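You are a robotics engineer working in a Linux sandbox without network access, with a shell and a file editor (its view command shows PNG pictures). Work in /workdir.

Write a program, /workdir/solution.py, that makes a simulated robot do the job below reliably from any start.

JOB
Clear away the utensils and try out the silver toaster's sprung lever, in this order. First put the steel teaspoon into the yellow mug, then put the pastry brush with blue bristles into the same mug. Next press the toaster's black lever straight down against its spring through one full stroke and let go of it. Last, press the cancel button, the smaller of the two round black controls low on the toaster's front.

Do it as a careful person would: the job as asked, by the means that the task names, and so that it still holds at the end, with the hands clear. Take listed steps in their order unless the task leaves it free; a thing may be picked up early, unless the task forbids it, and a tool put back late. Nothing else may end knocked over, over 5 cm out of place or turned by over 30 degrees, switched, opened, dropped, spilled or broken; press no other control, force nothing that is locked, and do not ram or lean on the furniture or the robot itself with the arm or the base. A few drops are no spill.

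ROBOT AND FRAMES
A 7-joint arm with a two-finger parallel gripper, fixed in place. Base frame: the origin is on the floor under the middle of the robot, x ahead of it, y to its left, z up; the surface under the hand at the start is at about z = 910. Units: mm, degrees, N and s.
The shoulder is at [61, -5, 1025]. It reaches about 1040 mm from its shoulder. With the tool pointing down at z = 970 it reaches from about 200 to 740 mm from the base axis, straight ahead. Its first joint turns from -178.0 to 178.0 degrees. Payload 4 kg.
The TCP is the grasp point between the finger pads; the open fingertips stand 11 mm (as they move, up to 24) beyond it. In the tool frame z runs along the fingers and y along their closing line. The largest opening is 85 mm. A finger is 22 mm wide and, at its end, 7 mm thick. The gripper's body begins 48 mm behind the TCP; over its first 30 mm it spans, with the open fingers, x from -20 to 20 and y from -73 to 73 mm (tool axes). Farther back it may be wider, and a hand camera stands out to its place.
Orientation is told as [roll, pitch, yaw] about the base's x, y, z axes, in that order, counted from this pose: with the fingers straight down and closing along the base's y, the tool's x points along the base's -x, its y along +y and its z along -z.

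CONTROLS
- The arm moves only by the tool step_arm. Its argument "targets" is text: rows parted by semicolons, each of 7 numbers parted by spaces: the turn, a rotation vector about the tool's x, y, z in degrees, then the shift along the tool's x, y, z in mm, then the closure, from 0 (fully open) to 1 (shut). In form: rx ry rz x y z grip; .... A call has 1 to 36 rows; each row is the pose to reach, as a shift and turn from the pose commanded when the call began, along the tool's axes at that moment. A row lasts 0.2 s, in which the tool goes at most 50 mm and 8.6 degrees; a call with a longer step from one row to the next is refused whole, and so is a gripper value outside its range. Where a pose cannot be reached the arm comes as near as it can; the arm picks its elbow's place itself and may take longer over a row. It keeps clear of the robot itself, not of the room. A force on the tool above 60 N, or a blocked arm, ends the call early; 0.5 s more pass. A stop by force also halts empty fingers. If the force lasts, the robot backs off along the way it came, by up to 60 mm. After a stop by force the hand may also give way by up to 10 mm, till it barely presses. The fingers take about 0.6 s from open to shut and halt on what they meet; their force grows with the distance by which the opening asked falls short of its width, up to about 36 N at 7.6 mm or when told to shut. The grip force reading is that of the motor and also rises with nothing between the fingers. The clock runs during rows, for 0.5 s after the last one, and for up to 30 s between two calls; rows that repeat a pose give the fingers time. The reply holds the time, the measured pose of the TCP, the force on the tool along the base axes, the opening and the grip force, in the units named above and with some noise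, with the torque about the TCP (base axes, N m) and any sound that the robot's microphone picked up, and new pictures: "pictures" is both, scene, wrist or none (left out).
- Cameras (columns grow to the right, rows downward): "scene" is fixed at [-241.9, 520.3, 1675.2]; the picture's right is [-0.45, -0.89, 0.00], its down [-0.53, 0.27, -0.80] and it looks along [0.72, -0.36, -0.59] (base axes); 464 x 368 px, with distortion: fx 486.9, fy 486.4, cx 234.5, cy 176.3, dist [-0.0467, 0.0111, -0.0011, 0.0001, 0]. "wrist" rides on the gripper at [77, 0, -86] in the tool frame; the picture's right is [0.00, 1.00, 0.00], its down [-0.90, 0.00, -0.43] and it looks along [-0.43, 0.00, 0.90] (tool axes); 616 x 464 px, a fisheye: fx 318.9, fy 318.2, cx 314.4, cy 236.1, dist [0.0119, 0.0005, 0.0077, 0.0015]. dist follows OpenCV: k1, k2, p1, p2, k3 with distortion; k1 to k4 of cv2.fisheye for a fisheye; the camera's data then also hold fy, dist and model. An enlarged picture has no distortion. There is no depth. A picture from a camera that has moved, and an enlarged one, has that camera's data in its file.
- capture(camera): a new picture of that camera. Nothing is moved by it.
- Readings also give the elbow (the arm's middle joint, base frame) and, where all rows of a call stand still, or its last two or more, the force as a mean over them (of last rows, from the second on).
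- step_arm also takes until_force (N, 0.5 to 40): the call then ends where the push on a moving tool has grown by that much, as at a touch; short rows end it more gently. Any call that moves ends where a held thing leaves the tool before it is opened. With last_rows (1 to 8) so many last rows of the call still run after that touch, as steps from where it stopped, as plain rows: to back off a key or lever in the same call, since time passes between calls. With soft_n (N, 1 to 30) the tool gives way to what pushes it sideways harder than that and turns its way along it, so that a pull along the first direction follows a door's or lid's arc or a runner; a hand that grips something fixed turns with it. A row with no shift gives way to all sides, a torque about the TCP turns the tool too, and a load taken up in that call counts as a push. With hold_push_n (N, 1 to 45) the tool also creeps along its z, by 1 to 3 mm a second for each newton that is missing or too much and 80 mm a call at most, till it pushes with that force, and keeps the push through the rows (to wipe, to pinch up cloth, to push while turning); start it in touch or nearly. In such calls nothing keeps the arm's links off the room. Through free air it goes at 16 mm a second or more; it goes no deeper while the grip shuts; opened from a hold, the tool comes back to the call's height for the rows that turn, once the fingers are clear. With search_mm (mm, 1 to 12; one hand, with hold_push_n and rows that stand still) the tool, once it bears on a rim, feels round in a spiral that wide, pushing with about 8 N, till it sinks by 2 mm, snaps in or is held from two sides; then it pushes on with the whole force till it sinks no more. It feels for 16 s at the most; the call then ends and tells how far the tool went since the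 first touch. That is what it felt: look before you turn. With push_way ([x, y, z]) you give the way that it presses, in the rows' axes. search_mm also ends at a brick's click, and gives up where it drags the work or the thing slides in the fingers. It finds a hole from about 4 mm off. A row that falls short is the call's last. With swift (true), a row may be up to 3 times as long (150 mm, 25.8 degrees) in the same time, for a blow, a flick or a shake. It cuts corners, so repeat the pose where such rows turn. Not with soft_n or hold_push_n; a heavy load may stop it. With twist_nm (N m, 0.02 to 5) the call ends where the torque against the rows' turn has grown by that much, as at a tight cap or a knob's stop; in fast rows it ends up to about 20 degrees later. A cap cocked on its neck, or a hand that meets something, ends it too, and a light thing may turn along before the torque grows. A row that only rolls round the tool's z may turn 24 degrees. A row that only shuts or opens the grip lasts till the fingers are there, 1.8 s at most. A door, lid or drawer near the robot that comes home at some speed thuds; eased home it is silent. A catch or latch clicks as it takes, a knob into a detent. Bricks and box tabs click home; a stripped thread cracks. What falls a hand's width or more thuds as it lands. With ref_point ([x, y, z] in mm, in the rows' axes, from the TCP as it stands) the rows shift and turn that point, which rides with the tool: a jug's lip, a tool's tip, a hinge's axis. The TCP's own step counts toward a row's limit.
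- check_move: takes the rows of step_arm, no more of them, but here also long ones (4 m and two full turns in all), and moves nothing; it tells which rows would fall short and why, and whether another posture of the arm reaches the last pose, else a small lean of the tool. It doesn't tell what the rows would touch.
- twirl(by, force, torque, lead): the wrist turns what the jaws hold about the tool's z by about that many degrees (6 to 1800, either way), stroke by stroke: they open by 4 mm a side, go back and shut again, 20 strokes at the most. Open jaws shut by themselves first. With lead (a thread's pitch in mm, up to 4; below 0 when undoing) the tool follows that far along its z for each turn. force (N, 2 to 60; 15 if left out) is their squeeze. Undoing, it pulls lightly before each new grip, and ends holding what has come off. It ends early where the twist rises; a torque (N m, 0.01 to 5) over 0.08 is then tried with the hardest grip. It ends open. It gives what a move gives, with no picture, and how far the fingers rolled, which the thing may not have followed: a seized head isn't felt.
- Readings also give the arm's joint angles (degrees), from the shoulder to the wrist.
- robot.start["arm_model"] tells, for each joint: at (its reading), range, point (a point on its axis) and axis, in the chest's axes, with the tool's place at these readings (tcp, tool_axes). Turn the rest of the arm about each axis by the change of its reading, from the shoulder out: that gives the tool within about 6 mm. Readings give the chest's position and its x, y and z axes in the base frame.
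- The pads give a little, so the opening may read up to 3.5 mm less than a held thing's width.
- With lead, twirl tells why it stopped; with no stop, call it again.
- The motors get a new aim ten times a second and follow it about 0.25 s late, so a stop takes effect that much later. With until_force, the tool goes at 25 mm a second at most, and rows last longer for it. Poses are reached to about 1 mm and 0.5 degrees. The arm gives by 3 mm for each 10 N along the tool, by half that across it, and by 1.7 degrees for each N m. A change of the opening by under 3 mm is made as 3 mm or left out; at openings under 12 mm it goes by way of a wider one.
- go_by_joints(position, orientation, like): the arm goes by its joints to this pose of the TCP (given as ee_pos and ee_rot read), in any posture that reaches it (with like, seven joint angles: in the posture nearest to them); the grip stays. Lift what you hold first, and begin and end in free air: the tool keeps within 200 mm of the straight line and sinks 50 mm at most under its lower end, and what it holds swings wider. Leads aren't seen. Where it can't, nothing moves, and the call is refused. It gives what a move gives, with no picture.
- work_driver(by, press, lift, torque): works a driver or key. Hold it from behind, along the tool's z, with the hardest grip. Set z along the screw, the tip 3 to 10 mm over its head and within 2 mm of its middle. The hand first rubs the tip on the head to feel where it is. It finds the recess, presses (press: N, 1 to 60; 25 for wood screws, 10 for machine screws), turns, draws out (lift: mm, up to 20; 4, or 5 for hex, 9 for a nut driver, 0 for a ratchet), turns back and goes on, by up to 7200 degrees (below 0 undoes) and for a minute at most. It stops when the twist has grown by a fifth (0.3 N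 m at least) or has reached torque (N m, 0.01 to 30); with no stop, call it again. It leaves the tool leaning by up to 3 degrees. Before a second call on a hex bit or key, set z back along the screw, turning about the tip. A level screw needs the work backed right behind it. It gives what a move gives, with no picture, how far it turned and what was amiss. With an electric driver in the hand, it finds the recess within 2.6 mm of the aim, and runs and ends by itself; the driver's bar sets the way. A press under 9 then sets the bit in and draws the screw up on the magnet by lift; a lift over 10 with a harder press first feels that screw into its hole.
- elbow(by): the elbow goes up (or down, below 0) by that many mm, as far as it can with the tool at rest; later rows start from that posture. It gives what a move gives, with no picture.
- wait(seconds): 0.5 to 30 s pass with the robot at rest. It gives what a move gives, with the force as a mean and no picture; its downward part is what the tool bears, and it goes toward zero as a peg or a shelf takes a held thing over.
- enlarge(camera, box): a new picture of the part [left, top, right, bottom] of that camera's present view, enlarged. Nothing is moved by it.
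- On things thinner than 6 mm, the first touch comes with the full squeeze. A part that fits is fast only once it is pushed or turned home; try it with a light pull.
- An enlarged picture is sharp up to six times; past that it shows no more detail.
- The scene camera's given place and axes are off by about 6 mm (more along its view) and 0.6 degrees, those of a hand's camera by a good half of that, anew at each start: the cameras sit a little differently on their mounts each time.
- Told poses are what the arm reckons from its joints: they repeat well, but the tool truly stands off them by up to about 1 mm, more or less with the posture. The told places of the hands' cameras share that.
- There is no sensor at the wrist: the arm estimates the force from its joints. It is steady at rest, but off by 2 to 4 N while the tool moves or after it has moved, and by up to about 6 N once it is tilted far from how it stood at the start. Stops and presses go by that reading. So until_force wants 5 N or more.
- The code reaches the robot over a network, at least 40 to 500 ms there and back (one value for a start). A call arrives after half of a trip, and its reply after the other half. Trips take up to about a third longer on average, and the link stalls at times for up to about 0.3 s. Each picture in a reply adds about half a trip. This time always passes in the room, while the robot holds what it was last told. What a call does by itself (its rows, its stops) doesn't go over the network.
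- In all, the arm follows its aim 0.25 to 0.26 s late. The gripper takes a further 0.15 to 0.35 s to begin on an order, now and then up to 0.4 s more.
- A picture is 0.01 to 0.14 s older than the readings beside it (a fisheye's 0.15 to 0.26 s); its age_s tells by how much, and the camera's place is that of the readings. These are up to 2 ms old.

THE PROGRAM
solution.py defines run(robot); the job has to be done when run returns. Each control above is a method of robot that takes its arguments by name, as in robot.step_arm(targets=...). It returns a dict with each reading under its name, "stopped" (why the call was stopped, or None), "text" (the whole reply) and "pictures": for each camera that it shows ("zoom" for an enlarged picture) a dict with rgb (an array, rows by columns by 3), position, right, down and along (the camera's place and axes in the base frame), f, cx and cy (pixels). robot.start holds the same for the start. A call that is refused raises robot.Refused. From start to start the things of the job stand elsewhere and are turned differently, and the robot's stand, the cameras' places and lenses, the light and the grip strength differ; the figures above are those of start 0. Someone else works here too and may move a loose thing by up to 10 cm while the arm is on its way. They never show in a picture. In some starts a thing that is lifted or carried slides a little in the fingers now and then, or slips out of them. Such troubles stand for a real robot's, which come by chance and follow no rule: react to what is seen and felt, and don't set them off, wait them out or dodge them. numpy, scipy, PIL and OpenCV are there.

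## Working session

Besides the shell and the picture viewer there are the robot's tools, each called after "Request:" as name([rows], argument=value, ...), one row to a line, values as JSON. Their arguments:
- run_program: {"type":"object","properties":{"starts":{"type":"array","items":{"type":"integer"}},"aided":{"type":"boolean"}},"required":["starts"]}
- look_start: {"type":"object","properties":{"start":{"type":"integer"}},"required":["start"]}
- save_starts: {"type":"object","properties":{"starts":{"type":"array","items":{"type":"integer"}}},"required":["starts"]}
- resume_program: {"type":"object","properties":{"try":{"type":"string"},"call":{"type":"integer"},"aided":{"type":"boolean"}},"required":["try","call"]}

Start 0 reads:
t: 0.0
ee_pos: [367.7, -80.1, 1233.3]
ee_rot: [0.0, -0.1, -0.1]
contact_force: [0.0, 0.0, 0.0]
torque: [0.0, 0.0, 0.0]
grip_width: 85.1
grip_force: 0.0
joint angles: [12.4, 2.0, 29.1, 70.2, -1.0, 108.0, -163.7]
elbow: [78.9, -2.0, 1444.9]
chest position: [0.1, -0.0, 1024.9]
chest axes: [[1.0, -0.0002, 0.0], [0.0002, 1.0, 0.0], [0.0, 0.0, 1.0]]
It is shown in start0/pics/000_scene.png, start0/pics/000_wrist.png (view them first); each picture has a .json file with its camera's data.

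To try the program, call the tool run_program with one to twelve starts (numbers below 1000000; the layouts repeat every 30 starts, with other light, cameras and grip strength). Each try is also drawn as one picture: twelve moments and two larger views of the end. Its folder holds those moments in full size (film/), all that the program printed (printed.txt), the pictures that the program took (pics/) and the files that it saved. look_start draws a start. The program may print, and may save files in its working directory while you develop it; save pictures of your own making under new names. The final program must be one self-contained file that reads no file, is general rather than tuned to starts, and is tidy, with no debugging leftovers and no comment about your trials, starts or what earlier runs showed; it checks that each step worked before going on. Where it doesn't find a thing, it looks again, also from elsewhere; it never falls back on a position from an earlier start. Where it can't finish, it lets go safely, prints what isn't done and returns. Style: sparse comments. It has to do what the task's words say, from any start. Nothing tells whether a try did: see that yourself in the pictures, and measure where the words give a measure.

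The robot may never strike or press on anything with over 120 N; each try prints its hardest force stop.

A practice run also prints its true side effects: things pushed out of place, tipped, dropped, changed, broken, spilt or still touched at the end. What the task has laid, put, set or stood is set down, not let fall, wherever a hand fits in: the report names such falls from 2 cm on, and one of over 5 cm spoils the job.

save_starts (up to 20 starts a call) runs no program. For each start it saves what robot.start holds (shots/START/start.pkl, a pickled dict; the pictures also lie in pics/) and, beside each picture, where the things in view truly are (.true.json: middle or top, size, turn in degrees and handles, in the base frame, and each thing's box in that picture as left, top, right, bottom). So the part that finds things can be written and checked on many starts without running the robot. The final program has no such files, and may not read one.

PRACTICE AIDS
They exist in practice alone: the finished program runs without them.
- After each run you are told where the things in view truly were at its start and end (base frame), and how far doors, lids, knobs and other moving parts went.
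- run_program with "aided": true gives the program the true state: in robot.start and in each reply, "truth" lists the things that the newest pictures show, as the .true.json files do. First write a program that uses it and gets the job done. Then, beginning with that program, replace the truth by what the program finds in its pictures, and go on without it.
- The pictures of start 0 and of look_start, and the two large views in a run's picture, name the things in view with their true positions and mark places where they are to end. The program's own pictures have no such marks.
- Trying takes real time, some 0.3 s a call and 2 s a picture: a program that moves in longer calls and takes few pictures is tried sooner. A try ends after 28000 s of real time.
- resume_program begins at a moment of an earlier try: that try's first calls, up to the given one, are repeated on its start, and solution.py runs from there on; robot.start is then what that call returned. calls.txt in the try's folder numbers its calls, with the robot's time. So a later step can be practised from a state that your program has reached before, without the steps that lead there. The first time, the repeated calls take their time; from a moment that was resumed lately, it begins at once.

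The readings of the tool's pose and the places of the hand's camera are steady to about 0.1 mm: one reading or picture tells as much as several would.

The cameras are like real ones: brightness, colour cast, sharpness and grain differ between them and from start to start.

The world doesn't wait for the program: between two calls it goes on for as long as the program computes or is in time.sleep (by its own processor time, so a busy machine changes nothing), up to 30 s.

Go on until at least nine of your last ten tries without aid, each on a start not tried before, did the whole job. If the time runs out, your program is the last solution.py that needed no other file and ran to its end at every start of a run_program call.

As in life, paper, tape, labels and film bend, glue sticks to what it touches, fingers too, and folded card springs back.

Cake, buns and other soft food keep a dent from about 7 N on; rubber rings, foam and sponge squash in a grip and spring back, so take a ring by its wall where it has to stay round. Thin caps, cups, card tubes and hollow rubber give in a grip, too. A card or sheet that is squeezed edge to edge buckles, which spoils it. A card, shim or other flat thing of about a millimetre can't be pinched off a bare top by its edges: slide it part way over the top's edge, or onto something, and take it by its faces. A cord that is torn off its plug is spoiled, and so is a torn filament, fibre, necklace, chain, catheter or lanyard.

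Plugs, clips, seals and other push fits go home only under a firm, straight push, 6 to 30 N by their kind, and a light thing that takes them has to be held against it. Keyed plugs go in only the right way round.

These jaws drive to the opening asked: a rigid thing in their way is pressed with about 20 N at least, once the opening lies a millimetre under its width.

```bash
cd /workdir; ls -laR . | head -50; cat start0/pics/*.json; nproc; free -g; python3 -c "import cv2, scipy, numpy, sys; print(cv2.__version__, scipy.__version__, numpy.__version__, sys.version)"; pip list 2>/dev/null
```

```text
.:
total 16
drwxr-xr-x  4 agent agent 4096 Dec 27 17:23 .
drwxr-xr-x 22 root  root  4096 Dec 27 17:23 ..
drwxr-xr-x  2 agent agent 4096 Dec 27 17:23 pics
drwxr-xr-x  3 agent agent 4096 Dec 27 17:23 start0

./pics:
total 8
drwxr-xr-x 2 agent agent 4096 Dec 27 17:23 .
drwxr-xr-x 4 agent agent 4096 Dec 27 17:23 ..

./start0:
total 12
drwxr-xr-x 3 agent agent 4096 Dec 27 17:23 .
drwxr-xr-x 4 agent agent 4096 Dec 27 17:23 ..
drwxr-xr-x 2 agent agent 4096 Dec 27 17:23 pics

./start0/pics:
total 636
drwxr-xr-x 2 agent agent   4096 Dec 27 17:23 .
drwxr-xr-x 3 agent agent   4096 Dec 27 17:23 ..
-rw-r--r-- 1 agent agent    274 Jan  1  1970 000_scene.json
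-rw-r--r-- 1 agent agent 200442 Jan  1  1970 000_scene.png
-rw-r--r-- 1 agent agent    269 Jan  1  1970 000_wrist.json
-rw-r--r-- 1 agent agent 431202 Jan  1  1970 000_wrist.png
{"position": [-241.9, 520.3, 1675.2], "right": [-0.447, -0.8945, 0.0], "down": [-0.5308, 0.2653, -0.8049], "along": [0.72, -0.3598, -0.5934], "f": 486.9, "cx": 234.5, "cy": 176.3, "fy": 486.4, "dist": [-0.0467, 0.0111, -0.0011, 0.0001, 0], "model": "radial", "age_s": 0.109}{"position": [290.7, -79.7, 1319.5], "right": [0.0021, 1.0, -0.001], "down": [0.9034, -0.0015, 0.4287], "along": [0.4287, -0.0018, -0.9034], "f": 318.9, "cx": 314.4, "cy": 236.1, "fy": 318.2, "dist": [0.0119, 0.0005, 0.0077, 0.0015], "model": "fisheye", "age_s": 0.249}2
               total        used        free      shared  buff/cache   available
Mem:               3           0           3           0           0           3
Swap:              0           0           0
4.12.0 1.16.1 2.3.5 3.13.15 (main, Aug  5 2026, 12:25:43) [GCC 15.3.0]
```

View /workdir/start0/pics/000_scene.png

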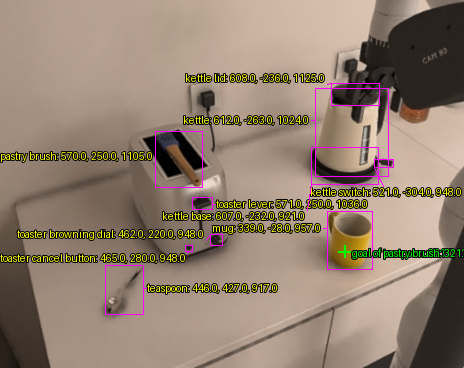

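View /workdir/start0/pics/000_wrist.png

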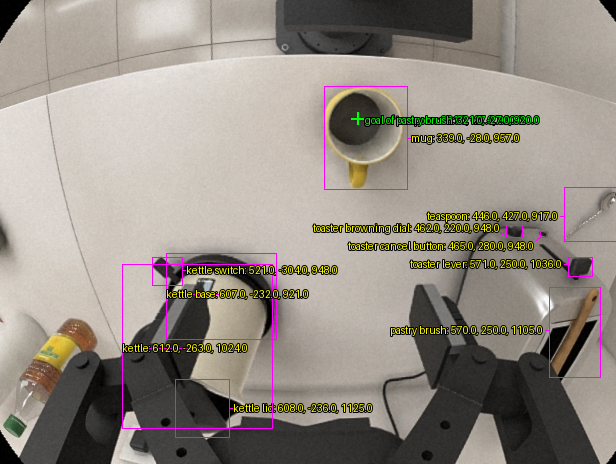

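Request:
save_starts(starts=[0,1,2,3,4,5,6,7,8,9,10,11,12,13,14,15,16,17,18,19])

```text
shots/0: start.pkl, pics/000_scene.true.json, pics/000_wrist.true.json
shots/1: start.pkl, pics/000_scene.true.json, pics/000_wrist.true.json
shots/2: start.pkl, pics/000_scene.true.json, pics/000_wrist.true.json
shots/3: start.pkl, pics/000_scene.true.json, pics/000_wrist.true.json
shots/4: start.pkl, pics/000_scene.true.json, pics/000_wrist.true.json
shots/5: start.pkl, pics/000_scene.true.json, pics/000_wrist.true.json
shots/6: start.pkl, pics/000_scene.true.json, pics/000_wrist.true.json
shots/7: start.pkl, pics/000_scene.true.json, pics/000_wrist.true.json
shots/8: start.pkl, pics/000_scene.true.json, pics/000_wrist.true.json
shots/9: start.pkl, pics/000_scene.true.json, pics/000_wrist.true.json
shots/10: start.pkl, pics/000_scene.true.json, pics/000_wrist.true.json
shots/11: start.pkl, pics/000_scene.true.json, pics/000_wrist.true.json
shots/12: start.pkl, pics/000_scene.true.json, pics/000_wrist.true.json
shots/13: start.pkl, pics/000_scene.true.json, pics/000_wrist.true.json
shots/14: start.pkl, pics/000_scene.true.json, pics/000_wrist.true.json
shots/15: start.pkl, pics/000_scene.true.json, pics/000_wrist.true.json
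shots/16: start.pkl, pics/000_scene.true.json, pics/000_wrist.true.json
shots/17: start.pkl, pics/000_scene.true.json, pics/000_wrist.true.json
shots/18: start.pkl, pics/000_scene.true.json, pics/000_wrist.true.json
shots/19: start.pkl, pics/000_scene.true.json, pics/000_wrist.true.json
```

```bash
cd /workdir; ls -R shots/0; cat shots/0/pics/000_scene.true.json; echo; cat shots/0/pics/000_wrist.true.json; python3 -c "
import pickle
d=pickle.load(open('shots/0/start.pkl','rb'))
for k,v in d.items():
    if k=='pictures':
        for c,p in v.items(): print(c,{a:(b if a!='rgb' else b.shape) for a,b in p.items()})
    else: print(k,v)
"
```

```text
shots/0:
pics
start.pkl

shots/0/pics:
000_scene.json
000_scene.png
000_scene.true.json
000_wrist.json
000_wrist.png
000_wrist.true.json
{"time_s": 0.0, "things": [{"name": "teaspoon", "centre": [446.0, 427.0, 917.0], "size": [140.0, 29.0, 14.0], "yaw": 135.0, "tilt": 0, "foot_top_z": [910.0, 924.0], "handles": [[460.0, 413.0, 917.0]], "box": [105, 265, 143, 314]}, {"name": "mug", "centre": [339.0, -28.0, 957.0], "size": [116.0, 78.0, 95.0], "yaw": -1.0, "tilt": 0, "foot_top_z": [910.0, 1005.0], "handles": [[392.0, -29.0, 965.0]], "box": [327, 211, 372, 269]}, {"name": "pastry brush", "centre": [570.0, 250.0, 1105.0], "size": [206.0, 36.0, 11.0], "yaw": 0.0, "tilt": 0, "foot_top_z": [1100.0, 1111.0], "handles": [[531.0, 250.0, 1105.0]], "box": [155, 131, 202, 187]}, {"name": "toaster lever", "centre": [571.0, 250.0, 1036.0], "handles": [[452.0, 250.0, 1073.0]], "moves": "slides", "axis": [0.0, 0.0, -1.0], "now": -0.0, "shut_open": [0.0, 76.0], "box": [192, 197, 212, 209]}, {"name": "toaster cancel button", "centre": [465.0, 280.0, 948.0], "handles": [[464.0, 280.0, 948.0]], "moves": "slides", "axis": [1.0, 0.0, 0.0], "now": -0.0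, "shut_open": [0.0, 2.0], "box": [185, 245, 192, 251]}, {"name": "kettle lid", "centre": [608.0, -236.0, 1125.0], "handles": [[605.0, -220.0, 1148.0]], "moves": "turns", "axis": [0.98, 0.17, 0.0], "pivot": [618.0, -293.0, 1125.0], "now": -0.0, "shut_open": [0.0, 82.0], "box": [331, 83, 379, 105]}, {"name": "kettle", "centre": [612.0, -263.0, 1024.0], "size": [219.0, 156.0, 196.0], "yaw": -80.0, "tilt": 0, "foot_top_z": [926.0, 1122.0], "handles": [[629.0, -356.0, 1039.0]], "box": [315, 88, 388, 176]}, {"name": "kettle switch", "centre": [521.0, -304.0, 948.0], "handles": [[517.0, -307.0, 952.0]], "moves": "turns", "axis": [0.64, -0.77, 0.0], "pivot": [551.0, -279.0, 948.0], "now": 0.0, "shut_open": [0.0, 14.0], "box": [374, 159, 393, 167]}, {"name": "kettle base", "centre": [607.0, -232.0, 921.0], "size": [179.0, 179.0, 23.0], "yaw": -80.0, "tilt": 0, "foot_top_z": [910.0, 933.0], "box": [311, 147, 378, 184]}, {"name": "toaster browning dial", "centre": [462.0, 220.0, 948.0], "handles": [[461.0, 220.0, 948.0]], "moves": "turns", "axis": [1.0, 0.0, 0.0], "pivot": [468.0, 220.0, 948.0], "now": 100.0, "shut_open": [0.0, 250.0], "box": [210, 234, 222, 245]}]}
{"time_s": 0.0, "things": [{"name": "teaspoon", "centre": [446.0, 427.0, 917.0], "size": [140.0, 29.0, 14.0], "yaw": 135.0, "tilt": 0, "foot_top_z": [910.0, 924.0], "handles": [[460.0, 413.0, 917.0]], "box": [564, 187, 617, 241]}, {"name": "mug", "centre": [339.0, -28.0, 957.0], "size": [116.0, 78.0, 95.0], "yaw": -1.0, "tilt": 0, "foot_top_z": [910.0, 1005.0], "handles": [[392.0, -29.0, 965.0]], "box": [324, 86, 407, 189]}, {"name": "pastry brush", "centre": [570.0, 250.0, 1105.0], "size": [206.0, 36.0, 11.0], "yaw": 0.0, "tilt": 0, "foot_top_z": [1100.0, 1111.0], "handles": [[531.0, 250.0, 1105.0]], "box": [549, 287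, 600, 377]}, {"name": "toaster lever", "centre": [571.0, 250.0, 1036.0], "handles": [[452.0, 250.0, 1073.0]], "moves": "slides", "axis": [0.0, 0.0, -1.0], "now": -0.0, "shut_open": [0.0, 76.0], "box": [568, 257, 592, 276]}, {"name": "toaster cancel button", "centre": [465.0, 280.0, 948.0], "handles": [[464.0, 280.0, 948.0]], "moves": "slides", "axis": [1.0, 0.0, 0.0], "now": -0.0, "shut_open": [0.0, 2.0], "box": [540, 231, 547, 237]}, {"name": "kettle lid", "centre": [608.0, -236.0, 1125.0], "handles": [[605.0, -220.0, 1148.0]], "moves": "turns", "axis": [0.98, 0.17, 0.0], "pivot": [618.0, -293.0, 1125.0], "now": -0.0, "shut_open": [0.0, 82.0], "box": [175, 379, 229, 437]}, {"name": "kettle", "centre": [612.0, -263.0, 1024.0], "size": [219.0, 156.0, 196.0], "yaw": -80.0, "tilt": 0, "foot_top_z": [926.0, 1122.0], "handles": [[629.0, -356.0, 1039.0]], "box": [122, 264, 272, 428]}, {"name": "kettle switch", "centre": [521.0, -304.0, 948.0], "handles": [[517.0, -307.0, 952.0]], "moves": "turns", "axis": [0.64, -0.77, 0.0], "pivot": [551.0, -279.0, 948.0], "now": 0.0, "shut_open": [0.0, 14.0], "box": [152, 257, 182, 285]}, {"name": "kettle base", "centre": [607.0, -232.0, 921.0], "size": [179.0, 179.0, 23.0], "yaw": -80.0, "tilt": 0, "foot_top_z": [910.0, 933.0], "box": [166, 253, 276, 339]}, {"name": "toaster browning dial", "centre": [462.0, 220.0, 948.0], "handles": [[461.0, 220.0, 948.0]], "moves": "turns", "axis": [1.0, 0.0, 0.0], "pivot": [468.0, 220.0, 948.0], "now": 100.0, "shut_open": [0.0, 250.0], "box": [506, 225, 522, 237]}]}stopped None
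text t: 0.0
ee_pos: [367.7, -80.1, 1233.3]
ee_rot: [0.0, -0.1, -0.1]
contact_force: [0.0, 0.0, 0.0]
torque: [0.0, 0.0, 0.0]
grip_width: 85.1
grip_force: 0.0
joint angles: [12.4, 2.0, 29.1, 70.2, -1.0, 108.0, -163.7]
elbow: [78.9, -2.0, 1444.9]
chest position: [0.1, -0.0, 1024.9]
chest axes: [[1.0, -0.0002, 0.0], [0.0002, 1.0, 0.0], [0.0, 0.0, 1.0]]
t 0.0
ee_pos [367.7, -80.1, 1233.3]
ee_rot [0.0, -0.1, -0.1]
contact_force [0.0, 0.0, 0.0]
torque [0.0, 0.0, 0.0]
grip_width 85.1
grip_force 0.0
joint angles [12.4, 2.0, 29.1, 70.2, -1.0, 108.0, -163.7]
elbow [78.9, -2.0, 1444.9]
chest position [0.1, -0.0, 1024.9]
chest axes [[1.0, -0.0002, 0.0], [0.0002, 1.0, 0.0], [0.0, 0.0, 1.0]]
scene {'position': array([-241.9,  520.3, 1675.2]), 'right': array([-0.447 , -0.8945,  0.    ]), 'down': array([-0.5308,  0.2653, -0.8049]), 'along': array([ 0.72  , -0.3598, -0.5934]), 'f': 486.9, 'cx': 234.5, 'cy': 176.3, 'fy': 486.4, 'dist': array([-0.0467,  0.0111, -0.0011,  0.0001,  0.    ]), 'model': 'radial', 'age_s': 0.109, 'rgb': (368, 464, 3)}
wrist {'position': array([ 290.7,  -79.7, 1319.5]), 'right': array([ 0.0021,  1.    , -0.001 ]), 'down': array([ 0.9034, -0.0015,  0.4287]), 'along': array([ 0.4287, -0.0018, -0.9034]), 'f': 318.9, 'cx': 314.4, 'cy': 236.1, 'fy': 318.2, 'dist': array([0.0119, 0.0005, 0.0077, 0.0015]), 'model': 'fisheye', 'age_s': 0.249, 'rgb': (464, 616, 3)}
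arm_model {'at': [12.37, 2.01, 29.06, 70.16, -1.04, 108.03, -163.72], 'range': [[-175.0, 175.0], [-126.0, 126.0], [-175.0, 175.0], [2.0, 145.0], [-175.0, 175.0], [-117.0, 117.0], [-175.0, 175.0]], 'point': [[60.0, 0.0, -128.4], [61.2, -5.2, 0.0], [69.7, -9.9, 210.3], [78.8, -2.2, 420.4], [270.7, -51.9, 485.0], [367.4, -80.1, 517.8], [367.6, -79.9, 350.4]], 'axis': [[0.0, 0.0, 1.0], [-0.2142, 0.9768, 0.0], [-0.0342, -0.0075, -0.9994], [0.2869, 0.9578, -0.017], [-0.9122, 0.2677, -0.3103], [0.2815, 0.9596, 0.0003], [-0.0009, 0.0, 1.0]], 'slides': [False, False, False, False, False, False, False], 'tcp': [367.7, -79.9, 208.3], 'tool_axes': [[-1.0, 0.0012, -0.0009], [0.0012, 1.0, 0.0], [0.0009, 0.0, -1.0]]}
```

Request:
save_starts(starts=[20,21,22,23,24,25,26,27,28,29,30,31,32,33,34,35,36,37,38,39])

```text
shots/20: start.pkl, pics/000_scene.true.json, pics/000_wrist.true.json
shots/21: start.pkl, pics/000_scene.true.json, pics/000_wrist.true.json
shots/22: start.pkl, pics/000_scene.true.json, pics/000_wrist.true.json
shots/23: start.pkl, pics/000_scene.true.json, pics/000_wrist.true.json
shots/24: start.pkl, pics/000_scene.true.json, pics/000_wrist.true.json
shots/25: start.pkl, pics/000_scene.true.json, pics/000_wrist.true.json
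shots/26: start.pkl, pics/000_scene.true.json, pics/000_wrist.true.json
shots/27: start.pkl, pics/000_scene.true.json, pics/000_wrist.true.json
shots/28: start.pkl, pics/000_scene.true.json, pics/000_wrist.true.json
shots/29: start.pkl, pics/000_scene.true.json, pics/000_wrist.true.json
shots/30: start.pkl, pics/000_scene.true.json, pics/000_wrist.true.json
shots/31: start.pkl, pics/000_scene.true.json, pics/000_wrist.true.json
shots/32: start.pkl, pics/000_scene.true.json, pics/000_wrist.true.json
shots/33: start.pkl, pics/000_scene.true.json, pics/000_wrist.true.json
shots/34: start.pkl, pics/000_scene.true.json, pics/000_wrist.true.json
shots/35: start.pkl, pics/000_scene.true.json, pics/000_wrist.true.json
shots/36: start.pkl, pics/000_scene.true.json, pics/000_wrist.true.json
shots/37: start.pkl, pics/000_scene.true.json, pics/000_wrist.true.json
shots/38: start.pkl, pics/000_scene.true.json, pics/000_wrist.true.json
shots/39: start.pkl, pics/000_scene.true.json, pics/000_wrist.true.json
```

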